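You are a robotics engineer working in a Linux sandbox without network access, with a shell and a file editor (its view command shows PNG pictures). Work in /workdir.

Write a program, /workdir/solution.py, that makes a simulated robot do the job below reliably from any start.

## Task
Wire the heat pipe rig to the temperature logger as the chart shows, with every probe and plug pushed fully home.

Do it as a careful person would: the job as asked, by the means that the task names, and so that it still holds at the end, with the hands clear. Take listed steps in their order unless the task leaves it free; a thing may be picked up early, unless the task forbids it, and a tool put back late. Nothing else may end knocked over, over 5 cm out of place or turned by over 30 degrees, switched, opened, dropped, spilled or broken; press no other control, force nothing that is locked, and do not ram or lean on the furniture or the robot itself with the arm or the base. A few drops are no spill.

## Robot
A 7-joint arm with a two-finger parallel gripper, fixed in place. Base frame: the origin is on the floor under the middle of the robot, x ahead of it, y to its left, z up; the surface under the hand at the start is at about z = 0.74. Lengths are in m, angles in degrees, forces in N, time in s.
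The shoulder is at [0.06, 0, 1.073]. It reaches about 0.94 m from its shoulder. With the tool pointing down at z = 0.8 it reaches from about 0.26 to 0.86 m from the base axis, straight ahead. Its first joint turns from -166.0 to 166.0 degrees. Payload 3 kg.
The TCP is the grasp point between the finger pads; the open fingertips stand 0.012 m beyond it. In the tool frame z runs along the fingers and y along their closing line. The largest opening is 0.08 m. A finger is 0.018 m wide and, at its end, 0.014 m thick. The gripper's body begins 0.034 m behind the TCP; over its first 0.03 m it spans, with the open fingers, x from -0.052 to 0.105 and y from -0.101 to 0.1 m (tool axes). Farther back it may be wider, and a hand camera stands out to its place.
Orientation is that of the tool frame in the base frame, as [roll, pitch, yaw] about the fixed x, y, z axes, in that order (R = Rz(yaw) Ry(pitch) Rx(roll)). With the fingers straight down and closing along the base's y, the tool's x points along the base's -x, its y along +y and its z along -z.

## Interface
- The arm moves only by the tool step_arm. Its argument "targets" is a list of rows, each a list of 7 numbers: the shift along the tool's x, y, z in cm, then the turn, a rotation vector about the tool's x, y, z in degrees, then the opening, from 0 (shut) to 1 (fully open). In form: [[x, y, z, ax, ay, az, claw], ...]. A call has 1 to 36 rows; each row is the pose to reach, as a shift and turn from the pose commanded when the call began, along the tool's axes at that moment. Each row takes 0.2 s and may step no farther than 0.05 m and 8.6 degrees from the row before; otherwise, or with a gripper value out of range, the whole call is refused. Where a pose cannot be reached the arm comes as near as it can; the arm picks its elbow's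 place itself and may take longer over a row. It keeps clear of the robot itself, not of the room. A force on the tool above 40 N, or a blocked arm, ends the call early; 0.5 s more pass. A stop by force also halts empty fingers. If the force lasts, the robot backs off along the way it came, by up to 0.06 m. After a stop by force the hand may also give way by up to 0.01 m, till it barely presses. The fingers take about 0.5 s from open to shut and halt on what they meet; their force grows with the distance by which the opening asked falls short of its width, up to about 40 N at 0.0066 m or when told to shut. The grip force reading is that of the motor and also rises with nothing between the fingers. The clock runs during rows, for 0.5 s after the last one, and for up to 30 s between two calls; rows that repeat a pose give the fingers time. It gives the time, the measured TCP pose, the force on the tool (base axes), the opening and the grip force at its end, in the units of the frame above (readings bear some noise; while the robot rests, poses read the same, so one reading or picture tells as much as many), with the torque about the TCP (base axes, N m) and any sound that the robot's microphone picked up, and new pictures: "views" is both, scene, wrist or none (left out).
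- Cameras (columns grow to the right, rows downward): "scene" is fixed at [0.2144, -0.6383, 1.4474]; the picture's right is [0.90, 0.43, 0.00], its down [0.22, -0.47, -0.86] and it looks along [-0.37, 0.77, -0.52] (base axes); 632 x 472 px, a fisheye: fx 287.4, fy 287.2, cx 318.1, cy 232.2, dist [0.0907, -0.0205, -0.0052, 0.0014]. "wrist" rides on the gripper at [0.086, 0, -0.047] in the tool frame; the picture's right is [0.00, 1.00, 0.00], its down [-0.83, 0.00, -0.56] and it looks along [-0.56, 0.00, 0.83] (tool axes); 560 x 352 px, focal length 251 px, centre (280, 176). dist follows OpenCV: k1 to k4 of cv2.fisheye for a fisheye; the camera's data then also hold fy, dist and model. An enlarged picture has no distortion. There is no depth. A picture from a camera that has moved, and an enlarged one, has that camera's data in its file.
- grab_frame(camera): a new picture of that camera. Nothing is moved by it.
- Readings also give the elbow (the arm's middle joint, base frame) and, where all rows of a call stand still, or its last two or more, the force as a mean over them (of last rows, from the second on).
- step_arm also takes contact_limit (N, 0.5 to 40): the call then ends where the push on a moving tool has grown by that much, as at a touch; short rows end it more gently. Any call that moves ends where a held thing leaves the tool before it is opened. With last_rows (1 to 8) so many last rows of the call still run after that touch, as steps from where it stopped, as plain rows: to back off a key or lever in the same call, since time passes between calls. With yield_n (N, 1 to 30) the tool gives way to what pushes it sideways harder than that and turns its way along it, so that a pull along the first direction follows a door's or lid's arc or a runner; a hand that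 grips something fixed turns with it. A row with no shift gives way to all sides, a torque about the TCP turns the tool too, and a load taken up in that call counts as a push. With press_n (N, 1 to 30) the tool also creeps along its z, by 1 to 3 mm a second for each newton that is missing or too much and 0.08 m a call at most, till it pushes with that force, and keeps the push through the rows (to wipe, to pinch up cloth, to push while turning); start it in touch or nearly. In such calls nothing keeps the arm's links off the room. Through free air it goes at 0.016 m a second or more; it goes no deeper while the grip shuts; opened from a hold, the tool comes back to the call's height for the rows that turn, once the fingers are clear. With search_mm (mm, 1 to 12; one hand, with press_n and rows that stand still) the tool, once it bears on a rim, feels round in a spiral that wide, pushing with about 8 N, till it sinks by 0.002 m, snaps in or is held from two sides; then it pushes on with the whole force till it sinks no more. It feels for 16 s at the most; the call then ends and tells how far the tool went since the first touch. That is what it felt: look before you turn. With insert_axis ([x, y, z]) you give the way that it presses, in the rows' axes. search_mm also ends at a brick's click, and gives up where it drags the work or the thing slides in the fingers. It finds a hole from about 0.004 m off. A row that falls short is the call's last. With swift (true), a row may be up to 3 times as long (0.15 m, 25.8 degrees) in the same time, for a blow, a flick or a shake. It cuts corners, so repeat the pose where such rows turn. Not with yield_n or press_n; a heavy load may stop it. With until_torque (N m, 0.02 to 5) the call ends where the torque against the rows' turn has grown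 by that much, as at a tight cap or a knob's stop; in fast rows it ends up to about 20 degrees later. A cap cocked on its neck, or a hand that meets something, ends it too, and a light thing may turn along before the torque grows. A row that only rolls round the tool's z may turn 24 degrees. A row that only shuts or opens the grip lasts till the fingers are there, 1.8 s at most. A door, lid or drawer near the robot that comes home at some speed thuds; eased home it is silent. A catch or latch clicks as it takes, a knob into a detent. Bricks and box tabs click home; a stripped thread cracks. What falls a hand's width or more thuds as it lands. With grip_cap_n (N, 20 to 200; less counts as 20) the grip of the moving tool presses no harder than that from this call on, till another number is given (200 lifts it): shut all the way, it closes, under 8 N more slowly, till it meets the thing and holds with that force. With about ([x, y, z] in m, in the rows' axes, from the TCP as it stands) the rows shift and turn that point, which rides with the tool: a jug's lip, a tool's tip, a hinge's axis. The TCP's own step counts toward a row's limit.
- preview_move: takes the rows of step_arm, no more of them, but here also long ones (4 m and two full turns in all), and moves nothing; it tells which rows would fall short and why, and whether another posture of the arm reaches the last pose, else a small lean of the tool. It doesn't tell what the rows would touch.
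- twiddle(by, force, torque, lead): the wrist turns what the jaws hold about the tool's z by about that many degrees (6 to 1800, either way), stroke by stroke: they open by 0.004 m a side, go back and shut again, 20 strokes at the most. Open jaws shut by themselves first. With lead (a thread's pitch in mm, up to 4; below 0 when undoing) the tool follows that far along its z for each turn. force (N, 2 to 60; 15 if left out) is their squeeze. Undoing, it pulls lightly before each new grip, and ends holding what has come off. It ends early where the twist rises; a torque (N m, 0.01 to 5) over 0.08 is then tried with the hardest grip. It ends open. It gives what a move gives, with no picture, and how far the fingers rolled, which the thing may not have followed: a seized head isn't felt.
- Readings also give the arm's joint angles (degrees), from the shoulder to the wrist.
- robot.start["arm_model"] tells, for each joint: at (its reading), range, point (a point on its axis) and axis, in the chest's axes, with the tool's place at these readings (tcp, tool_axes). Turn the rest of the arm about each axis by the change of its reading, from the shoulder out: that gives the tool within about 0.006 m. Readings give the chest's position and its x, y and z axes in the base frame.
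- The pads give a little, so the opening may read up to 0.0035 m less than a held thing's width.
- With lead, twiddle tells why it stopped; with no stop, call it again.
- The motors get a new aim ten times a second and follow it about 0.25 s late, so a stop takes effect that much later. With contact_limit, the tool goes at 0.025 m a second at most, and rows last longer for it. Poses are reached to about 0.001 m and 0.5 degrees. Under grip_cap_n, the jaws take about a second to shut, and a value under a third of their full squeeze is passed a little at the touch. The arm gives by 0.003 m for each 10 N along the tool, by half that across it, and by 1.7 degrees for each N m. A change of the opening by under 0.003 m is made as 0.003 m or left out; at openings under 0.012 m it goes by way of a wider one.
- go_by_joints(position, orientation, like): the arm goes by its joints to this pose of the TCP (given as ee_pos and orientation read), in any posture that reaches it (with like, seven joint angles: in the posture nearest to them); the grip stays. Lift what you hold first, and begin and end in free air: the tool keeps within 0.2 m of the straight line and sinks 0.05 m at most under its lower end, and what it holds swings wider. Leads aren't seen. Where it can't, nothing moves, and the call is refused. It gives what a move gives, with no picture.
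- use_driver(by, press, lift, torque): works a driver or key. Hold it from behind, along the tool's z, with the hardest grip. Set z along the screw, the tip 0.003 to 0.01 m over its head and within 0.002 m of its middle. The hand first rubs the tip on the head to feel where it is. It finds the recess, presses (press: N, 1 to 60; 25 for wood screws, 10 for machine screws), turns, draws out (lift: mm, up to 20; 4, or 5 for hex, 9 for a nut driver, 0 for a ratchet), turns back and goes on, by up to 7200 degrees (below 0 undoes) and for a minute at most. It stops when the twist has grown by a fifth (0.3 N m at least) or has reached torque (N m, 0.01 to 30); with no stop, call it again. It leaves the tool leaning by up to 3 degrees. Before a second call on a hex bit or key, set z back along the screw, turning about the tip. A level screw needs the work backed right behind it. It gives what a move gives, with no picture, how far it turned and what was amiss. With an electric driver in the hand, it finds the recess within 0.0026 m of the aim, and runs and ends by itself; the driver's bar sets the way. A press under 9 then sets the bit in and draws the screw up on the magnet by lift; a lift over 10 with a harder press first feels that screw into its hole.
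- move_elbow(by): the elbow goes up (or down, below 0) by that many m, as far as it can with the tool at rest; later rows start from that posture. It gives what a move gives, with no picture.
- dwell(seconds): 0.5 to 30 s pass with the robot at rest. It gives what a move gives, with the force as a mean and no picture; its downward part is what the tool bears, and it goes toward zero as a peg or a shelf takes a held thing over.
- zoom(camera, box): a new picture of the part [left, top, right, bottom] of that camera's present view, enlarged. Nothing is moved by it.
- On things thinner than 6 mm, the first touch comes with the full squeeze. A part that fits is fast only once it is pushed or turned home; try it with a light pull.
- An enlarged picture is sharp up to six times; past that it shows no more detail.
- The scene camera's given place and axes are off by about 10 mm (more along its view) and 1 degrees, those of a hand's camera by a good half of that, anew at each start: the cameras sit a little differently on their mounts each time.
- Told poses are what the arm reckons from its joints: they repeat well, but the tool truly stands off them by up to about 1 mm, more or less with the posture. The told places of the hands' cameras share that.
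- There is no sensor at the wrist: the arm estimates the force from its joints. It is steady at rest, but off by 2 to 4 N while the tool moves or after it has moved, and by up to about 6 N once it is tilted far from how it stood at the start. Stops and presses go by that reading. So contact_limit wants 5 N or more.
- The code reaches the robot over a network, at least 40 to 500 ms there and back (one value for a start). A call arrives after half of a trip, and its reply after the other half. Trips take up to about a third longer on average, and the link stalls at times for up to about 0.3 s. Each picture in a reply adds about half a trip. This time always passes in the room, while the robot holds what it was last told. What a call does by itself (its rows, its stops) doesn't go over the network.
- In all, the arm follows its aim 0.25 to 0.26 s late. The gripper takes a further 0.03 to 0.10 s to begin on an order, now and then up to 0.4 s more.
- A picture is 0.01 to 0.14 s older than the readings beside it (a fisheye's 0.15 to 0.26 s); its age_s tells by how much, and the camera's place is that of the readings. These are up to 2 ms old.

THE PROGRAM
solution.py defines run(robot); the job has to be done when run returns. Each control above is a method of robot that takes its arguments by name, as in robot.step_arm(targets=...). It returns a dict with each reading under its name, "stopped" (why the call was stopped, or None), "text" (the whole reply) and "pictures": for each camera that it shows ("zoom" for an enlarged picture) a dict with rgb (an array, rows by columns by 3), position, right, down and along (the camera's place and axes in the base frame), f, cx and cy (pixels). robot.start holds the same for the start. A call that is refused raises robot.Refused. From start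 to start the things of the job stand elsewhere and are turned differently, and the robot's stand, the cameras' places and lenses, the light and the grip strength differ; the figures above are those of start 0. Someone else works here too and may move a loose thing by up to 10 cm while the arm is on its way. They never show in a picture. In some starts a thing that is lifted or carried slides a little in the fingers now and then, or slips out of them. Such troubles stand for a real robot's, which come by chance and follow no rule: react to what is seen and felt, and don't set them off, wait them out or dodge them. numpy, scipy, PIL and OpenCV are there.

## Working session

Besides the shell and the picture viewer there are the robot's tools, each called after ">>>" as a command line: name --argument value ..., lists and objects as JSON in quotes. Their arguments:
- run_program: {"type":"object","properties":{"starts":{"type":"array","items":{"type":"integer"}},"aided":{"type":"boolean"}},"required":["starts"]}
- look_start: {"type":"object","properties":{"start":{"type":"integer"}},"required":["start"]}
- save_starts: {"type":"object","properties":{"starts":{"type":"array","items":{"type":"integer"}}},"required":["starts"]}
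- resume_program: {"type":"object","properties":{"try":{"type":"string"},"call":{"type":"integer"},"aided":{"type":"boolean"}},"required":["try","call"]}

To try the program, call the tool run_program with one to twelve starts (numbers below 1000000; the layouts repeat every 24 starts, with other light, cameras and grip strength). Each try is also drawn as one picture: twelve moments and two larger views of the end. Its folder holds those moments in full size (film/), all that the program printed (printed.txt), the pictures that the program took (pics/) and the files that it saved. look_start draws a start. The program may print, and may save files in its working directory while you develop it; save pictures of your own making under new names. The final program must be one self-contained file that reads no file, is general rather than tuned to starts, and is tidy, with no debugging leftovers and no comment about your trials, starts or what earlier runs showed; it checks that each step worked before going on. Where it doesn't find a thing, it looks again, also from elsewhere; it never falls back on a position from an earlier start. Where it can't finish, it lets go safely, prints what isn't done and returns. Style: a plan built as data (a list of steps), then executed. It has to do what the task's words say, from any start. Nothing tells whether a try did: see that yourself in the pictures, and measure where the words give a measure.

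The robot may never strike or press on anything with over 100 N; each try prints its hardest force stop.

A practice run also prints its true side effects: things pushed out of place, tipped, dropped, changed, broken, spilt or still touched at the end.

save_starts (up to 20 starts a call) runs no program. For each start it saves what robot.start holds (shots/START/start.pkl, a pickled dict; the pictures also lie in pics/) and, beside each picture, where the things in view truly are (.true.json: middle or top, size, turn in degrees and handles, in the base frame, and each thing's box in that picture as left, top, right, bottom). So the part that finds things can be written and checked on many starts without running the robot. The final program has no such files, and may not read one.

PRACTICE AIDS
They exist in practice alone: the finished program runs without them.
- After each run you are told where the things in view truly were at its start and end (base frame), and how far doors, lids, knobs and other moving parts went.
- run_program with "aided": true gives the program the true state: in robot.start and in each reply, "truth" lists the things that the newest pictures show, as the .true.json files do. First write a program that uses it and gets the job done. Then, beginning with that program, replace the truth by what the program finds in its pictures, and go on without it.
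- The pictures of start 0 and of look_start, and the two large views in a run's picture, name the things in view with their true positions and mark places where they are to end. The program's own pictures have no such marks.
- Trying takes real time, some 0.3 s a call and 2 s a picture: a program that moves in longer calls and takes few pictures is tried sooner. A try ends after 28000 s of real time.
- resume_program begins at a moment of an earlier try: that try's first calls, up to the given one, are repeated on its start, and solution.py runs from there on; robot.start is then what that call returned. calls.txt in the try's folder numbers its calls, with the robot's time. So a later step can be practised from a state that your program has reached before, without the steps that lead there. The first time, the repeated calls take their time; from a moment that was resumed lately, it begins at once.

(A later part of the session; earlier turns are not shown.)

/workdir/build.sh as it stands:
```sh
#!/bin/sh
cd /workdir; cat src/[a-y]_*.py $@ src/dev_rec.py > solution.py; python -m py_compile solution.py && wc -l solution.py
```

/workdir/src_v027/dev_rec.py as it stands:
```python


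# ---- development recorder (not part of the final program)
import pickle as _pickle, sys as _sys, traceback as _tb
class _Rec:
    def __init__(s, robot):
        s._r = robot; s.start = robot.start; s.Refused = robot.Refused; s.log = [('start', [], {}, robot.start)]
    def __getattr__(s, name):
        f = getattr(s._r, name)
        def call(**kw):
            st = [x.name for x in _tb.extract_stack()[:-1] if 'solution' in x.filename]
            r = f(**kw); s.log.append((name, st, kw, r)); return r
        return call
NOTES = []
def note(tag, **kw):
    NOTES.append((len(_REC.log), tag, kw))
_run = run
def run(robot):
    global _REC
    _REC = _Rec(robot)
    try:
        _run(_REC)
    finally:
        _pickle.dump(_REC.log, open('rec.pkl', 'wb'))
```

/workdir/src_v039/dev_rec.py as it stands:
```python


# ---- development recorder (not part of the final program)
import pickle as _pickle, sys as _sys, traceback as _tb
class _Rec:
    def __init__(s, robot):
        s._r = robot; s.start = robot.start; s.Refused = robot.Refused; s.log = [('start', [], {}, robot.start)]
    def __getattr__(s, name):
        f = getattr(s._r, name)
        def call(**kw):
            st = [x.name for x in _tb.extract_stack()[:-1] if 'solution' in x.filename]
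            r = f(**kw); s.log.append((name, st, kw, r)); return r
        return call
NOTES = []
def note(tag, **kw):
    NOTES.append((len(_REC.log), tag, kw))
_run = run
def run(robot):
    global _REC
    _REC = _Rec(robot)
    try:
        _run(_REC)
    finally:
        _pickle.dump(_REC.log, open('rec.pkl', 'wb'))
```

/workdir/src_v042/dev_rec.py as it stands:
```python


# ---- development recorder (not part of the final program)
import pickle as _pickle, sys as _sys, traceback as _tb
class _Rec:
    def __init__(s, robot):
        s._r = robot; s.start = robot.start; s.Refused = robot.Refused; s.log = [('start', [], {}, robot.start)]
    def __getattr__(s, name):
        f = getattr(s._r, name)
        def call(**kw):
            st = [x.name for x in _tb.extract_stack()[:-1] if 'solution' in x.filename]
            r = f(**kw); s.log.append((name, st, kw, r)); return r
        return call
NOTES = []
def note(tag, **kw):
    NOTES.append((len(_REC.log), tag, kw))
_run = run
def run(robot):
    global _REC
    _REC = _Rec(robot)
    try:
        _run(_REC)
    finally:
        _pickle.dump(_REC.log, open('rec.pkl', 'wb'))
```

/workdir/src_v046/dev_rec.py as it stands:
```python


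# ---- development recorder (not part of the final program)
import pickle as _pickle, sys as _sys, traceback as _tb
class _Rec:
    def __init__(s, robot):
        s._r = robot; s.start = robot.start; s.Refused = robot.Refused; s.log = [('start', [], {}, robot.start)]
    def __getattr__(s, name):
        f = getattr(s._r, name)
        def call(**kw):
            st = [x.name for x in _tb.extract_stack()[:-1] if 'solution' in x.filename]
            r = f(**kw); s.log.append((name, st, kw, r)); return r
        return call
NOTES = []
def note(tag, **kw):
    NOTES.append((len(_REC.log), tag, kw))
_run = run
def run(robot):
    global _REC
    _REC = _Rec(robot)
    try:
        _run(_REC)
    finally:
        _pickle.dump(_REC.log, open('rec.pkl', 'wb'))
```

```bash
cd /workdir && ./build.sh && rm -rf src_v049 && cp -r src src_v049
```

```text
1802 solution.py
```

>>> run_program --starts '[98,99,100,101,103,106]'

```text
start 98: the program ran to its end; ended at 532 s after 322 calls; force stops 1, the hardest at 48 N; side effects: none; picture: runs/049_start98/film.png
truly, at the start (base frame, m): heater lead middle [0.683, 0.244, 0.743]; red plug middle [0.509, 0.438, 0.748], turned 42.0 degrees; red plug middle [0.856, 0.051, 0.748], turned -138.0 degrees; thermocouple lead middle [0.66, 0.171, 0.743]; steel probe middle [0.459, 0.339, 0.748], turned 54.0 degrees; yellow plug middle [0.85, -0.009, 0.748], turned -134.0 degrees; thermocouple lead middle [0.601, 0.264, 0.743]; steel probe middle [0.403, 0.435, 0.748], turned 48.0 degrees; yellow plug middle [0.79, 0.083, 0.748], turned -148.0 degrees; thermocouple lead middle [0.612, 0.113, 0.743]; steel probe middle [0.422, 0.293, 0.748], turned 48.0 degrees; yellow plug middle [0.801, -0.069, 0.748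], turned -134.0 degrees; thermocouple lead middle [0.501, 0.205, 0.743]; steel probe middle [0.347, 0.417, 0.748], turned 36.0 degrees; yellow plug middle [0.656, -0.006, 0.748], turned -144.0 degrees
truly, at the end (base frame, m): heater lead middle [0.584, 0.268, 0.756]; red plug middle [0.527, 0.463, 0.782], turned -45.0 degrees; red plug middle [0.778, 0.212, 0.782], turned -45.0 degrees; thermocouple lead middle [0.627, 0.202, 0.757]; steel probe middle [0.606, 0.387, 0.782], turned -45.0 degrees; yellow plug middle [0.815, 0.178, 0.782], turned -45.0 degrees; thermocouple lead middle [0.649, 0.23, 0.763]; steel probe middle [0.567, 0.426, 0.782], turned -45.0 degrees; yellow plug middle [0.85, 0.143, 0.782], turned -45.0 degrees; thermocouple lead middle [0.719, 0.146, 0.765]; steel probe middle [0.645, 0.348, 0.782], turned -44.0 degrees; yellow plug middle [0.921, 0.072, 0.782], turned -45.0 degrees; thermocouple lead middle [0.7, 0.122, 0.759]; steel probe middle [0.684, 0.309, 0.782], turned -45.0 degrees; yellow plug middle [0.885, 0.107, 0.782], turned -45.0 degrees
The chart reads: HEATER to SUPPLY, A to CH 2, B to CH 1, C to CH 4, D to CH 3
[t-90 p0.0]moved r ; [t90 p0.0]moved r ; HEATER; SUPPLY; -> -1.0 20 S A; [t-90 p0.0]moved y ; CH 2; -> -1.7 16 S B; CH 1; C; CH 4; -> -1.1 19 S D; -> 1.4 18 S CH 3; 
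All five leads are wired.

start 99: the program ran to its end; ended at 1004 s after 626 calls; force stops 2, the hardest at 61 N; side effects: none; picture: runs/049_start99/film.png
truly, at the start (base frame, m): heater lead middle [0.666, 0.197, 0.743]; red plug middle [0.456, 0.351, 0.748], turned 59.0 degrees; red plug middle [0.874, 0.042, 0.748], turned -126.0 degrees; thermocouple lead middle [0.555, 0.243, 0.744]; steel probe middle [0.341, 0.391, 0.748], turned 55.0 degrees; yellow plug middle [0.76, 0.083, 0.748], turned -131.0 degrees; thermocouple lead middle [0.491, 0.212, 0.744]; yellow plug middle [0.705, 0.062, 0.748], turned -128.0 degrees; thermocouple lead middle [0.539, 0.234, 0.743]; yellow plug middle [0.677, 0.012, 0.748], turned -142.0 degrees; thermocouple lead middle [0.524, 0.084, 0.743]; steel probe middle [0.332, 0.263, 0.748], turned 47.0 degrees; yellow plug middle [0.715, -0.095, 0.748], turned -133.0 degrees
truly, at the end (base frame, m): heater lead middle [0.587, 0.268, 0.76]; red plug middle [0.527, 0.463, 0.782], turned -44.0 degrees; red plug middle [0.777, 0.211, 0.781], turned -44.0 degrees; thermocouple lead middle [0.648, 0.232, 0.758]; steel probe middle [0.567, 0.425, 0.782], turned -45.0 degrees; yellow plug middle [0.85, 0.143, 0.782], turned -46.0 degrees; thermocouple lead middle [0.689, 0.166, 0.757]; steel probe middle [0.684, 0.309, 0.782], turned -45.0 degrees; yellow plug middle [0.885, 0.107, 0.782], turned -45.0 degrees; thermocouple lead middle [0.648, 0.21, 0.761]; steel probe middle [0.606, 0.387, 0.782], turned -45.0 degrees; yellow plug middle [0.815, 0.178, 0.782], turned -45.0 degrees; thermocouple lead middle [0.72, 0.147, 0.76]; steel probe middle [0.645, 0.348, 0.782], turned -45.0 degrees;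 yellow plug middle [0.921, 0.072, 0.782], turned -45.0 degrees
The chart reads: HEATER to SUPPLY, A to CH 2, B to CH 1, C to CH 4, D to CH 3
[t-90 p0.0]moved r ; margins [171.  12.   4.   4.]; HEATER; margins [ 11.   5.   5. 194.]; [t-90 p0.0]moved r ; margins [  7.  12. 196.   7.]; [t-90 p0.0]Trying again: the fingers hold 0 mm instead of 30 mm.
margins [  5. 196.   5.  17.]; neighbour [t-90 p0.0]moved y 0.04; margins [ 50. 195.   5.   5.]; neighbour moved y 0.04; SUPPLY; margins [164.  51.   1.   1.]; Trying again: the fingers hold 17 mm instead of 16 mm.
margins [166.  49.   1.   1.]; [t-90 p0.0]moved s ; Trying again: the arm was held up (stopped in row 4: the force on the tool passed its limit at 52 N (the readings are from after the stop); the commanded pose is now the measured one).
margins [165.   1.  25.   1.]; covered drag steel probe [-0.195  0.17 ] [-0.143  0.182] [-0.039  0.242] 0 0.0026
snag margins [168.   0.   0.  50.]; drag steel probe [-0.199  0.183] [-0.049  0.15 ] [0.064 0.263] 0 0.0048
margins [13. 29. 13. 25.]; A; covered drag yellow plug [0.162 0.103] [0.119 0.149] [0.032 0.172] 0 0.0026
CH 2; -> -1.2 18 S B; -> -1.8 18 S [t-90 p0.0]moved y ; margins [  1. 140.   1.]; moved y 0.07; margins [  6.   6. 147.]; moved y 0.07; margins [  4.   4. 147.]; moved y 0.07; margins [  4.   4. 143.]; moved y 0.07; margins [  6.   6. 146.]; CH 1; [t-90 p0.0]Trying again: the fingers hold 0 mm instead of 30 mm.
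neighbour moved s 0.04; margins [16. 16.]; C; CH 4; D; [t-90 p0.0]moved y ; CH 3; HEATER:1.4/0.67 
-> 0.3 15  -> -1.0 26  -> -1.9 28  -> -0.6 35  -> -2.1 24  -> -0.4 35  -> -1.3 28  
All five leads are wired.

start 100: the program ran to its end; ended at 38 s after 26 calls; force stops 0; side effects: none; picture: runs/049_start100/film.png
truly, at the start (base frame, m): heater lead middle [0.653, 0.313, 0.743]; red plug middle [0.466, 0.493, 0.748], turned 46.0 degrees; red plug middle [0.84, 0.132, 0.748], turned -134.0 degrees; thermocouple lead middle [0.665, 0.182, 0.743]; steel probe middle [0.49, 0.377, 0.748], turned 42.0 degrees; yellow plug middle [0.84, -0.013, 0.748], turned -138.0 degrees; thermocouple lead middle [0.529, 0.269, 0.743]; steel probe middle [0.378, 0.483, 0.748], turned 35.0 degrees; yellow plug middle [0.681, 0.055, 0.748], turned -145.0 degrees; thermocouple lead middle [0.542, 0.152, 0.743]; steel probe middle [0.361, 0.341, 0.748], turned 44.0 degrees; yellow plug middle [0.724, -0.037, 0.748], turned -136.0 degrees; thermocouple lead middle [0.567, 0.062, 0.743]; steel probe middle [0.388, 0.254, 0.748], turned 43.0 degrees; yellow plug middle [0.746, -0.129, 0.748], turned -137.0 degrees
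truly, at the end (base frame, m): heater lead middle [0.653, 0.313, 0.743]; red plug middle [0.466, 0.493, 0.748], turned 46.0 degrees; red plug middle [0.84, 0.132, 0.748], turned -134.0 degrees; thermocouple lead middle [0.665, 0.182, 0.743]; steel probe middle [0.49, 0.377, 0.748], turned 42.0 degrees; yellow plug middle [0.84, -0.013, 0.748], turned -138.0 degrees; thermocouple lead middle [0.529, 0.269, 0.743]; steel probe middle [0.378, 0.483, 0.748], turned 35.0 degrees; yellow plug middle [0.681, 0.055, 0.748], turned -145.0 degrees; thermocouple lead middle [0.542, 0.152, 0.743]; steel probe middle [0.361, 0.341, 0.748], turned 44.0 degrees; yellow plug middle [0.724, -0.037, 0.748], turned -136.0 degrees; thermocouple lead middle [0.567, 0.062, 0.743]; steel probe middle [0.388, 0.254, 0.748], turned 43.0 degrees; wiring chart middle [0.823, 0.5, 0.918], turned -36.0 degrees
The chart reads: HEATER to SUPPLY, A to CH 2, B to CH 1, C to CH 4, D to CH 3
Could not measure the sockets: the sockets could not be measured.
Not done: no lead is wired.

start 101: the program ran to its end; ended at 570 s after 308 calls; force stops 0; side effects: none; picture: runs/049_start101/film.png
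truly, at the start (base frame, m): heater lead middle [0.671, 0.339, 0.743]; red plug middle [0.49, 0.526, 0.748], turned 44.0 degrees; red plug middle [0.851, 0.152, 0.748], turned -136.0 degrees; thermocouple lead middle [0.571, 0.342, 0.743]; steel probe middle [0.391, 0.532, 0.748], turned 44.0 degrees; yellow plug middle [0.752, 0.152, 0.748], turned -136.0 degrees; thermocouple lead middle [0.51, 0.303, 0.744]; steel probe middle [0.315, 0.464, 0.748], turned 66.0 degrees; yellow plug middle [0.639, 0.081, 0.748], turned -156.0 degrees; thermocouple lead middle [0.557, 0.245, 0.743]; steel probe middle [0.348, 0.403, 0.748], turned 51.0 degrees; yellow plug middle [0.756, 0.075, 0.748], turned -130.0 degrees; thermocouple lead middle [0.491, 0.208, 0.743]; steel probe middle [0.307, 0.394, 0.748], turned 45.0 degrees; yellow plug middle [0.678, 0.023, 0.748], turned -130.0 degrees
truly, at the end (base frame, m): heater lead middle [0.546, 0.376, 0.757]; red plug middle [0.491, 0.569, 0.782], turned -45.0 degrees; red plug middle [0.742, 0.318, 0.782], turned -45.0 degrees; thermocouple lead middle [0.617, 0.335, 0.756]; steel probe middle [0.532, 0.532, 0.782], turned -45.0 degrees; yellow plug middle [0.814, 0.249, 0.782], turned -45.0 degrees; thermocouple lead middle [0.68, 0.262, 0.765]; steel probe middle [0.609, 0.454, 0.782], turned -45.0 degrees; yellow plug middle [0.885, 0.178, 0.782], turned -45.0 degrees; thermocouple lead middle [0.618, 0.295, 0.759]; steel probe middle [0.57, 0.493, 0.782], turned -45.0 degrees; yellow plug middle [0.779, 0.284, 0.782], turned -45.0 degrees; thermocouple lead middle [0.664, 0.228, 0.759]; steel probe middle [0.648, 0.415, 0.782], turned -45.0 degrees; yellow plug middle [0.85, 0.214, 0.782], turned -45.0 degrees
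The chart reads: HEATER to SUPPLY, A to CH 2, B to CH 1, C to CH 4, D to CH 3
[t-90 p0.0]moved r ; [t90 p0.0]moved r ; A; CH 2; -> 3.2 24  -> 3.2 24  -> -0.7 14 S HEATER; SUPPLY; -> -1.4 16 S B; CH 1; C; CH 4; D; -> -0.6 20 S CH 3; -> 0.5 15 S 
All five leads are wired.

start 103: the program ran to its end; ended at 529 s after 322 calls; force stops 0; side effects: none; picture: runs/049_start103/film.png
truly, at the start (base frame, m): heater lead middle [0.609, 0.342, 0.743]; red plug middle [0.419, 0.519, 0.748], turned 47.0 degrees; red plug middle [0.799, 0.165, 0.748], turned -133.0 degrees; thermocouple lead middle [0.456, 0.336, 0.743]; yellow plug middle [0.674, 0.191, 0.748], turned -124.0 degrees; thermocouple lead middle [0.49, 0.26, 0.743]; steel probe middle [0.305, 0.445, 0.748], turned 43.0 degrees; yellow plug middle [0.677, 0.076, 0.748], turned -135.0 degrees; thermocouple lead middle [0.51, 0.174, 0.743]; steel probe middle [0.317, 0.352, 0.748], turned 47.0 degrees; yellow plug middle [0.702, -0.003, 0.748], turned -133.0 degrees; thermocouple lead middle [0.435, 0.185, 0.743]; steel probe middle [0.249, 0.37, 0.748], turned 45.0 degrees; yellow plug middle [0.621, 0.001, 0.748], turned -135.0 degrees
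truly, at the end (base frame, m): heater lead middle [0.476, 0.375, 0.755]; red plug middle [0.421, 0.569, 0.782], turned -44.0 degrees; red plug middle [0.671, 0.318, 0.782], turned -45.0 degrees; thermocouple lead middle [0.541, 0.331, 0.759]; steel probe middle [0.461, 0.532, 0.782], turned -45.0 degrees; yellow plug middle [0.744, 0.249, 0.782], turned -45.0 degrees; thermocouple lead middle [0.544, 0.309, 0.756]; steel probe middle [0.5, 0.493, 0.782], turned -45.0 degrees; yellow plug middle [0.709, 0.284, 0.782], turned -45.0 degrees; thermocouple lead middle [0.614, 0.253, 0.763]; steel probe middle [0.539, 0.454, 0.782], turned -45.0 degrees; yellow plug middle [0.815, 0.178, 0.782], turned -45.0 degrees; thermocouple lead middle [0.594, 0.227, 0.758]; steel probe middle [0.578, 0.415, 0.782], turned -45.0 degrees; yellow plug middle [0.779, 0.213, 0.782], turned -45.0 degrees
The chart reads: HEATER to SUPPLY, A to CH 2, B to CH 1, C to CH 4, D to CH 3
[t90 p0.0]moved r ; [t-90 p0.0]moved r ; HEATER; -> -0.7 17 S SUPPLY; A; -> 0.2 16 S [t-90 p0.0]moved y ; CH 2; B; CH 1; C; CH 4; D; CH 3; 
All five leads are wired.

start 106: the program ran to its end; ended at 574 s after 361 calls; force stops 0; side effects: none; picture: runs/049_start106/film.png
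truly, at the start (base frame, m): heater lead middle [0.545, 0.418, 0.743]; red plug middle [0.364, 0.604, 0.748], turned 44.0 degrees; red plug middle [0.726, 0.232, 0.748], turned -136.0 degrees; thermocouple lead middle [0.479, 0.302, 0.743]; steel probe middle [0.267, 0.45, 0.748], turned 50.0 degrees; yellow plug middle [0.694, 0.156, 0.748], turned -130.0 degrees; thermocouple lead middle [0.43, 0.224, 0.743]; steel probe middle [0.24, 0.405, 0.748], turned 47.0 degrees; yellow plug middle [0.624, 0.047, 0.748], turned -132.0 degrees; thermocouple lead middle [0.546, 0.21, 0.744]; steel probe middle [0.395, 0.419, 0.748], turned 43.0 degrees; yellow plug middle [0.724, 0.03, 0.748], turned -136.0 degrees; thermocouple lead middle [0.477, 0.159, 0.743]; steel probe middle [0.284, 0.336, 0.748], turned 48.0 degrees; yellow plug middle [0.672, -0.017, 0.748], turned -132.0 degrees
truly, at the end (base frame, m): heater lead middle [0.51, 0.344, 0.755]; red plug middle [0.456, 0.534, 0.782], turned -45.0 degrees; red plug middle [0.707, 0.283, 0.782], turned -45.0 degrees; thermocouple lead middle [0.577, 0.294, 0.76]; steel probe middle [0.496, 0.496, 0.782], turned -44.0 degrees; yellow plug middle [0.779, 0.213, 0.782], turned -45.0 degrees; thermocouple lead middle [0.649, 0.223, 0.76]; steel probe middle [0.574, 0.418, 0.782], turned -45.0 degrees; yellow plug middle [0.85, 0.143, 0.782], turned -46.0 degrees; thermocouple lead middle [0.565, 0.289, 0.756]; steel probe middle [0.535, 0.458, 0.782], turned -45.0 degrees; yellow plug middle [0.744, 0.249, 0.782], turned -45.0 degrees; thermocouple lead middle [0.62, 0.214, 0.758]; steel probe middle [0.613, 0.38, 0.782], turned -45.0 degrees; yellow plug middle [0.815, 0.178, 0.782], turned -45.0 degrees
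The chart reads: HEATER to SUPPLY, A to CH 2, B to CH 1, C to CH 4, D to CH 3
[t-90 p0.0]moved r ; [t90 p0.0]moved r ; HEATER; SUPPLY; A; singles 0 [('s', 0.56)]; CH 2; Trying again: the fingers hold 16 mm instead of 16 mm.
[t90 p0.0]moved s ; B; -> 1.7 19 S CH 1; C; neighbour moved y 0.04; CH 4; D; CH 3; 
All five leads are wired.
```

```bash
cd /workdir && ls && wc -l src/*.py && cat runs/049_start100/printed.txt | head -40 && cat runs/049_start100/calls.txt | cut -c1-160 | head -40 && ls runs/049_start100 runs/049_start100/pics
```

```text
__pycache__
build.sh
cl.py
devlib.py
dv.py
ed.py
exp.py
exp1.py
exp2.py
exp3.py
exp4.py
exp5.py
exp6.py
exp7.py
exp8.py
exp9.py
expbody.py
final.sh
gp.py
gw.pkl
gw.py
il.py
ins.py
lf.py
lg.py
mkexp.py
mkheld.py
mkpush.py
mont.py
pics
pt.pkl
pt.py
pt2.py
rect.py
rm.py
runs
shots
slides.py
solution.py
src
src_v012
src_v016
src_v026
src_v027
src_v039
src_v042
src_v046
src_v049
start0
sv.py
t1.py
t10.py
t11.py
t12.py
t13.py
t14.py
t15.py
t16.py
t17.py
t18.py
t19.py
t2.py
t20.py
t21.py
t22.py
t23.py
t24.py
t25.py
t26.py
t27.py
t28.py
t29.py
t3.py
t30.py
t31.py
t32.py
t33.py
t4.py
t5.py
t6.py
t7.py
t8.py
t9.py
tri.py
v
  426 src/a_base.py
  167 src/b_units.py
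   67 src/b_zchart.py
  220 src/c_ends.py
   74 src/d_trace.py
   24 src/dev_rec.py
  313 src/e_grips.py
  511 src/f_job.py
 1802 total
The chart reads: HEATER to SUPPLY, A to CH 2, B to CH 1, C to CH 4, D to CH 3
Could not measure the sockets: the sockets could not be measured.
Not done: no lead is wired.
1 2.7 s step_arm
2 2.8 s grab_frame
3 5.6 s step_arm
4 5.7 s zoom
5 8.6 s step_arm
6 8.7 s zoom
7 11.1 s step_arm
8 11.2 s zoom
9 14.1 s step_arm
10 14.1 s zoom
11 16.6 s step_arm
12 16.7 s zoom
13 19.1 s step_arm
14 20.2 s move_elbow
15 20.3 s zoom
16 22.6 s step_arm
17 22.6 s zoom
18 28.6 s step_arm
19 30.0 s move_elbow
20 30.1 s zoom
21 32.4 s step_arm
22 32.5 s zoom
23 35.5 s step_arm
24 35.5 s zoom
25 37.4 s step_arm
26 37.5 s zoom
runs/049_start100:
calls.txt
film
film.png
pics
printed.txt
rec.pkl
solution.py

runs/049_start100/pics:
000_scene.json
000_scene.png
000_wrist.json
000_wrist.png
002_wrist.json
002_wrist.png
005_zoom.json
005_zoom.png
007_zoom.json
007_zoom.png
010_zoom.json
010_zoom.png
012_zoom.json
012_zoom.png
015_zoom.json
015_zoom.png
018_zoom.json
018_zoom.png
021_zoom.json
021_zoom.png
025_zoom.json
025_zoom.png
027_zoom.json
027_zoom.png
030_zoom.json
030_zoom.png
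032_zoom.json
032_zoom.png
```

```bash
cd /workdir && cat src/a_base.py
```

```text
"""Wires the heat pipe rig to the temperature logger as the chart shows.

Lengths are in metres and angles in degrees. A pose of the hand is (x, y, z, heading, tilt):
the hand camera faces the heading, and the fingers lean toward it by the tilt.
"""
import itertools
from dataclasses import dataclass, field, replace
from typing import Callable

import cv2
import numpy as np
from scipy.optimize import least_squares, linear_sum_assignment
from scipy.spatial.transform import Rotation

UP = np.array([0.0, 0.0, 1.0])
NOMINAL_TABLE = 0.74

# The hand.
SHOULDER = np.array([0.06, 0.0, 1.073])
CAMERA_IN_TOOL = np.array([0.086, 0.0, -0.047])
CAMERA_LEAN = 34.0
FULL_OPENING = 0.08
RIG_TILT = 5.0
LOGGER_TILT = 23.0              # keeps the hand off the logger
MOST_TILT = 33.0                # keeps the camera off the table
HOVER = 0.085                   # over an end, for a close look
CARRY_HEIGHT = 0.085
GRIP_PUSH = 27.0                # in newtons: as much as the grip holds
FIRM_PUSH = 33.0
FINGER_CORNER = np.array([-0.009, 0.0, 0.012])      # the tip's foremost edge, in the tool's axes

# The rig and the logger.
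SOCKET_HEIGHT = 0.042
LABEL_HEIGHT = 0.064            # of the logger's coloured labels
LOGGER_PITCH = 0.05
RIG_PITCH = 0.055
PIN_SPACING = 0.011
TABLE_DEPTH = 0.35              # in front of the units

# The leads.
BODY_LENGTH = 0.03
BODY_HEIGHT = 0.016
ROUNDING = 0.0018               # of the body's edges
BOOT_LENGTH = 0.01
BOOT_WIDTH = 0.008
CABLE_LENGTH = 0.475            # from boot to boot
LEASH = 0.4                     # how far an end is taken from the seated one of its lead
LEAST_SCORE = 0.58              # of a match that counts as an end
FAINT_SCORE = 0.48              # the same, for an end that is known to lie somewhere in view
NO_CABLE = 90.0                 # the cost of a trace that finds no way
UNSEEN = 30.0                   # the cost of a partner that is not in view
SURE = 15.0                     # the lead in cost that makes a pairing of two ends sure


class Trouble(Exception):
    """A step did not work as it should."""


class Covered(Trouble):
    """A cable lies over the end that was to be taken."""


def direction(heading):
    a = np.radians(heading)
    return np.stack([np.cos(a), np.sin(a), np.zeros_like(a)], -1)


def bearing(vector):
    return float(np.degrees(np.arctan2(vector[1], vector[0])))


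def wrap(angle):
    return (angle + 180.0) % 360.0 - 180.0


def ramp(value, low, high):
    return np.clip((value - low) / (high - low), 0.0, 1.0)


def grid(*axes):
    """All combinations of the given values, one to a row."""
    return np.stack(np.meshgrid(*axes, indexing="ij"), -1).reshape(-1, len(axes))


def span(half, step):
    count = int(round(half / step))
    return np.arange(-count, count + 1) * step


def blur(image, sigma):
    return cv2.GaussianBlur(image, (0, 0), sigma)


def sample(image, pixels, outside=0.0):
    """The image's values at an array of (column, row) places."""
    flat = np.asarray(pixels, np.float32).reshape(-1, 2)
    padded = np.pad(flat, ((0, -len(flat) % 1024), (0, 0))).reshape(-1, 1024, 2)
    values = cv2.remap(image, padded, None, cv2.INTER_LINEAR, borderValue=(outside,) * 4)
    values = values.reshape((-1,) + image.shape[2:])[:len(flat)]
    return values.reshape(pixels.shape[:-1] + image.shape[2:])


def tool_axes(heading, tilt):
    turn = Rotation.from_euler("ZY", [heading, -tilt], degrees=True)
    return turn.as_matrix() @ np.diag([-1.0, 1.0, -1.0])


def pose(position, heading, tilt):
    return np.array([*position, heading, tilt], float)


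def raised(goal, height):
    return pose(goal[:3] + height * UP, *goal[3:])


def camera_pose(target, heading, lean, distance):
    """The pose whose camera looks at the target from that far, leaning so much from plumb."""
    tilt = lean - CAMERA_LEAN
    sight = direction(heading) * np.sin(np.radians(lean)) - UP * np.cos(np.radians(lean))
    return pose(target - distance * sight - tool_axes(heading, tilt) @ CAMERA_IN_TOOL, heading, tilt)


def spare_reach(goal):
    """How much farther the arm could stretch at this pose."""
    along = tool_axes(*goal[3:])[:, 2]
    flange = goal[:3] - 0.21 * along - SHOULDER
    axial = flange @ along
    return 0.719 - np.hypot(axial, np.linalg.norm(flange - axial * along) - 0.088)


def give(position, force):
    """How far past this place the arm has to aim for a level push: it yields most to the side, and it sags."""
    radial = direction(bearing(position[:2] - SHOULDER[:2]))
    outward = force @ radial
    return outward * (0.00031 * radial + 0.00008 * UP) + 0.00059 * (force - outward * radial)


def wrist_turn(goal):
    """The hand's heading against the arm's, counted from the middle of the wrist's range."""
    return wrap(goal[3] - bearing(goal[:2] - SHOULDER[:2]) - 45)


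def wrist_allows(goal):
    return abs(wrist_turn(goal)) < 145


# ---------------------------------------------------------------- pictures

class View:
    """A white-balanced picture and its pinhole camera."""

    def __init__(self, rgb, position, axes, focal, centre):
        self.rgb, self.position, self.axes = rgb, position, axes
        self.focal, self.centre = focal, np.asarray(centre, float)

    def remounted(self, mount):
        """The view with its camera shifted and turned, along and about its own axes."""
        return View(self.rgb, self.position + self.axes @ mount[:3],
                    self.axes @ Rotation.from_rotvec(mount[3:]).as_matrix(), self.focal, self.centre)

    def project(self, points):
        local = (points - self.position) @ self.axes
        return local[..., :2] / np.maximum(local[..., 2:], 1e-4) * self.focal + self.centre

    def on_level(self, pixels, height):
        """Where the rays through these pixels meet the level plane at that height."""
        flat = (np.asarray(pixels, float) - self.centre) / self.focal
        rays = flat @ self.axes[:, :2].T + self.axes[:, 2]
        return self.position + rays * (height - self.position[2]) / np.minimum(rays[..., 2:], -1e-3)

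    def shows(self, points, margin=1):
        pixels = self.project(points)
        return np.all((pixels >= margin) & (pixels < np.array(self.rgb.shape[1::-1]) - margin - 1), -1)

    def paste(self, piece):
        """Lays in another view from the same place, matching its brightness."""
        def lens(view):
            return np.array([[view.focal, 0, view.centre[0]], [0, view.focal, view.centre[1]], [0, 0, 1]])
        warp = lens(self) @ self.axes.T @ piece.axes @ np.linalg.inv(lens(piece))
        size = self.rgb.shape[1::-1]
        rgb = cv2.warpPerspective(piece.rgb, warp, size, flags=cv2.INTER_CUBIC, borderMode=cv2.BORDER_REPLICATE)
        covered = cv2.warpPerspective(np.ones(piece.rgb.shape[:2], np.uint8), warp, size, flags=cv2.INTER_NEAREST) > 0
        gain = np.median((grey(self.rgb[covered]) + 1) / (grey(rgb[covered]) + 1))
        self.rgb[covered] = np.maximum(rgb[covered] * gain, 0)

    def scale_at(self, point):
        """Pixels to the metre at that point."""
        return self.focal / ((point - self.position) @ self.axes[:, 2])


def grey(rgb):
    return rgb.mean(-1)


def yellowness(rgb):
    r, g, b = np.moveaxis(rgb, -1, 0)
    return ramp((g - b) / (g + 8), 0.18, 0.42) * ramp(g / (r + 4), 0.5, 0.65) * ramp(r, 25, 45)


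def redness(rgb):
    r, g, b = np.moveaxis(rgb, -1, 0)
    return ramp((r - np.maximum(g, b)) / (r + 8), 0.3, 0.6) * ramp(r, 25, 45)


def vividness(rgb):
    """Whether the colour is the strong yellow or red of a lead, and no mere brown."""
    r, _, b = np.moveaxis(rgb, -1, 0)
    return ramp((r - b - 12) / (np.maximum(r, 0) + 8), 0.3, 0.45)


def white_balance(pixels):
    """The gains that make the commonest pale colour among these pixels grey."""
    pixels = pixels.reshape(-1, 3).astype(np.float32)
    pale = pixels[(pixels.min(1) > 0.55 * pixels.max(1)) & (pixels.min(1) > 30) & (pixels.max(1) < 250)]
    if len(pale) < 100:
        return np.ones(3, np.float32)
    return 1 / np.median(pale / pale.mean(1, keepdims=True), 0)


def blobs(mask, least=1):
    """The centres of a mask's patches, the largest first."""
    _, _, stats, centres = cv2.connectedComponentsWithStats(mask.astype(np.uint8))
    areas = stats[1:, cv2.CC_STAT_AREA]
    order = np.argsort(-areas)
    return centres[1:][order[areas[order] >= least]]


class Camera:
    """The hand camera, with what is known of its mount and its colour cast."""

    def __init__(self, robot):
        self.robot = robot
        self.first_picture = robot.start["pictures"]["wrist"]
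        self.mount = np.zeros(6)
        self.gains = np.ones(3, np.float32)
        self.knows_cast = False

    def learn_colour_cast(self, view, grey_points):
        self.gains = self.gains * white_balance(sample(view.rgb, view.project(grey_points)))
        self.knows_cast = True

    def view(self, picture):
        if not self.knows_cast:
            self.gains = white_balance(picture["rgb"])
        axes = np.stack([picture["right"], picture["down"], picture["along"]], 1)
        centre = (picture["cx"] - 0.5, picture["cy"] - 0.5)
        told = View(picture["rgb"].astype(np.float32) * self.gains, np.array(picture["position"], float),
                    Rotation.from_matrix(axes).as_matrix(), picture["f"], centre)
        return told.remounted(self.mount)

    def look(self):
        return self.view(self.robot.grab_frame(camera="wrist")["pictures"]["wrist"])

    def zoom(self, box):
        box = [int(round(edge)) for edge in box]
        return self.view(self.robot.zoom(camera="wrist", box=box)["pictures"]["zoom"])

    def panorama(self, rows, times=3):
        """The present view, enlarged piece by piece over these rows of pieces."""
        whole = self.look()
        height, width = whole.rgb.shape[:2]
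        rgb = cv2.resize(whole.rgb, None, fx=times, fy=times, interpolation=cv2.INTER_CUBIC)
        large = View(rgb, whole.position, whole.axes, whole.focal * times, (whole.centre + 0.5) * times - 0.5)
        for row, column in itertools.product(rows, range(times)):
            piece = self.zoom(np.array([column, row, column + 1, row + 1]) * [width, height, width, height] / times)
            large.paste(piece)
        return large

    def look_at(self, arm, points):
        """The most enlarged picture that holds all these points."""
        lens = self.first_picture
        size = np.array(lens["rgb"].shape[1::-1], float)
        local = ((points - arm.position) @ arm.axes - CAMERA_IN_TOOL) @ camera_axes_in_tool()
        local = (local - self.mount[:3]) @ Rotation.from_rotvec(self.mount[3:]).as_matrix()
        pixels = local[:, :2] / np.maximum(local[:, 2:], 1e-3) * lens["f"] + [lens["cx"], lens["cy"]]
        low, high = pixels.min(0), pixels.max(0)
        extent = size * np.clip(np.max((high - low) / size), 1 / 6, 1)
        corner = np.clip((low + high - extent) / 2, 0, size - extent)
        return self.zoom([*corner, *(corner + extent)])


def camera_axes_in_tool():
    s, c = np.sin(np.radians(CAMERA_LEAN)), np.cos(np.radians(CAMERA_LEAN))
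    return np.array([[0, 1, 0], [-c, 0, -s], [-s, 0, c]]).T


# ---------------------------------------------------------------- the arm

class Arm:
    """Moves the hand through poses, keeping track of what it was last told."""

    def __init__(self, robot):
        self.robot = robot
        self.reading = robot.start
        self.heard_snap = False
        self.opening = min(FULL_OPENING, robot.start["grip_width"])
        self.take_reading_as_aim()

    @property
    def position(self):
        return np.array(self.reading["ee_pos"], float)

    @property
    def axes(self):
        return Rotation.from_euler("xyz", self.reading["orientation"], degrees=True).as_matrix()

    @property
    def width(self):
        return self.reading["grip_width"]

    def step(self, rows, **options):
        self.reading = self.robot.step_arm(targets=rows, views="none", **options)
        self.heard_snap |= "snap" in str(self.reading.get("heard"))

    def take_reading_as_aim(self):
        self.aim_position, self.aim_axes = self.position, self.axes
        heading = bearing(self.aim_axes[:, 1]) - 90
        tilt = np.degrees(np.arctan2(self.aim_axes[:, 2] @ direction(heading), -self.aim_axes[2, 2]))
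        self.aim = pose(self.position, heading, tilt)

    @staticmethod
    def unwound(goal):
        """The pose with its heading written the way round that the wrist can turn."""
        return pose(goal[:3], bearing(goal[:2] - SHOULDER[:2]) + 45 + wrist_turn(goal), goal[4])

    def go(self, *goals, speed=0.22, opening=None, **options):
        """Goes through the poses on straight lines. Tells whether it got there unstopped."""
        if opening is not None:
            self.opening = opening
        path, last = [], self.unwound(self.aim)
        for goal in map(self.unwound, goals):
            rows = max(np.linalg.norm(goal[:3] - last[:3]) / (0.2 * speed), np.linalg.norm(goal[3:] - last[3:]) / 8)
            path += list(np.linspace(last, goal, int(rows) + 2)[1:])
            last = goal
        path.append(last)
        while path:
            turns = np.abs(np.array(path)[:36, 3] - path[0][3])
            count = len(turns) if turns.max() < 150 else int(np.argmax(turns >= 150))
            if not self.send(path[:count], options):
                return False
            path = path[count:]
        return True

    def send(self, path, options):
        rows = []
        for step in path:
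            shift = (step[:3] - self.aim_position) @ self.aim_axes * 100
            turn = Rotation.from_matrix(self.aim_axes.T @ tool_axes(*step[3:])).as_rotvec(degrees=True)
            rows.append([*shift.tolist(), *turn.tolist(), self.opening / FULL_OPENING])
        self.step(rows, **options)
        self.aim, self.aim_position, self.aim_axes = path[-1], path[-1][:3], tool_axes(*path[-1][3:])
        miss = np.linalg.norm(self.position - self.aim_position)
        twist = np.degrees(Rotation.from_matrix(self.axes.T @ self.aim_axes).magnitude())
        astray = np.linalg.norm(self.reading["contact_force"]) < 8 and (miss > 0.0018 or twist > 1.2)
        if astray or self.reading["stopped"] or "out of reach" in self.reading["text"]:
            self.take_reading_as_aim()
        return not self.reading["stopped"] and miss < 0.015

    def shifted(self, shift):
        return pose(self.aim[:3] + shift, *self.aim[3:])

    def at_height(self, z):
        return self.shifted(UP * (z - self.aim[2]))

    def move(self, *goals, **options):
        if not self.go(*goals, **options):
            raise Trouble(f"the arm was held up ({self.reading['stopped'] or 'out of reach'})")

    def travel(self, goal, clear_height, **options):
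        """With empty fingers: rises to the height, crosses over and comes down on the goal."""
        over = pose([*goal[:2], max(goal[2], clear_height)], *goal[3:])
        rise = [self.at_height(clear_height)] if self.aim[2] < clear_height else []
        if not self.go(*rise, over, goal, **options):
            if self.reading["stopped"]:
                self.give_way()
            else:
                self.unwind(over)
            self.move(over, goal)

    def give_way(self):
        """Follows a lasting pull, so that a cable that hangs on the hand goes slack and falls off."""
        force = np.array(self.reading["contact_force"])
        if np.linalg.norm(force) > 8:
            self.go(self.shifted(0.06 * force / np.linalg.norm(force)), speed=0.05)

    def grip(self, opening):
        self.opening = opening
        self.send([self.aim] * 3, {})

    def feel_for_hole(self, way):
        """Presses on along a direction and feels round. Tells whether the search came to an end in time."""
        rows = [[0.0] * 6 + [self.opening / FULL_OPENING]] * 10
        self.step(rows, insert_axis=(way @ self.aim_axes).tolist(), press_n=20, search_mm=5)
        self.take_reading_as_aim()
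        if self.reading["stopped"]:
            return True
        self.go(self.shifted(0.02 * way), contact_limit=7, speed=0.01)      # only a stop makes the aim known again
        return False

    def raise_elbow(self):
        """Undoes the elbow's sideways drift, with the hand at rest."""
        if abs(self.reading["joint angles"][2]) > 20:
            try:
                self.reading = self.robot.move_elbow(by=0.3)
            except self.robot.Refused:
                pass

    def unwind(self, goal):
        """Goes through free air to the goal, in a posture with no joint twisted aside."""
        facing = bearing(goal[:2] - SHOULDER[:2])
        _, shoulder, _, elbow, _, _, _ = self.reading["joint angles"]
        shoulder = shoulder if abs(self.reading["joint angles"][2]) < 45 else 0.0
        like = [facing, shoulder, 0.0, elbow, 0.0, 180 - elbow - shoulder - goal[4], facing - self.unwound(goal)[3]]
        orientation = Rotation.from_matrix(tool_axes(*goal[3:])).as_euler("xyz", degrees=True)
        try:
            self.reading = self.robot.go_by_joints(position=goal[:3].tolist(), orientation=orientation.tolist(),
                                                   like=[float(angle) for angle in like])
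            self.take_reading_as_aim()
        except self.robot.Refused:
            pass

    def straighten(self):
        """High in free air: leaves a twisted posture."""
        joints = self.reading["joint angles"]
        if abs(joints[2]) > 20 or abs(joints[4]) > 60:
            self.unwind(self.aim)
```

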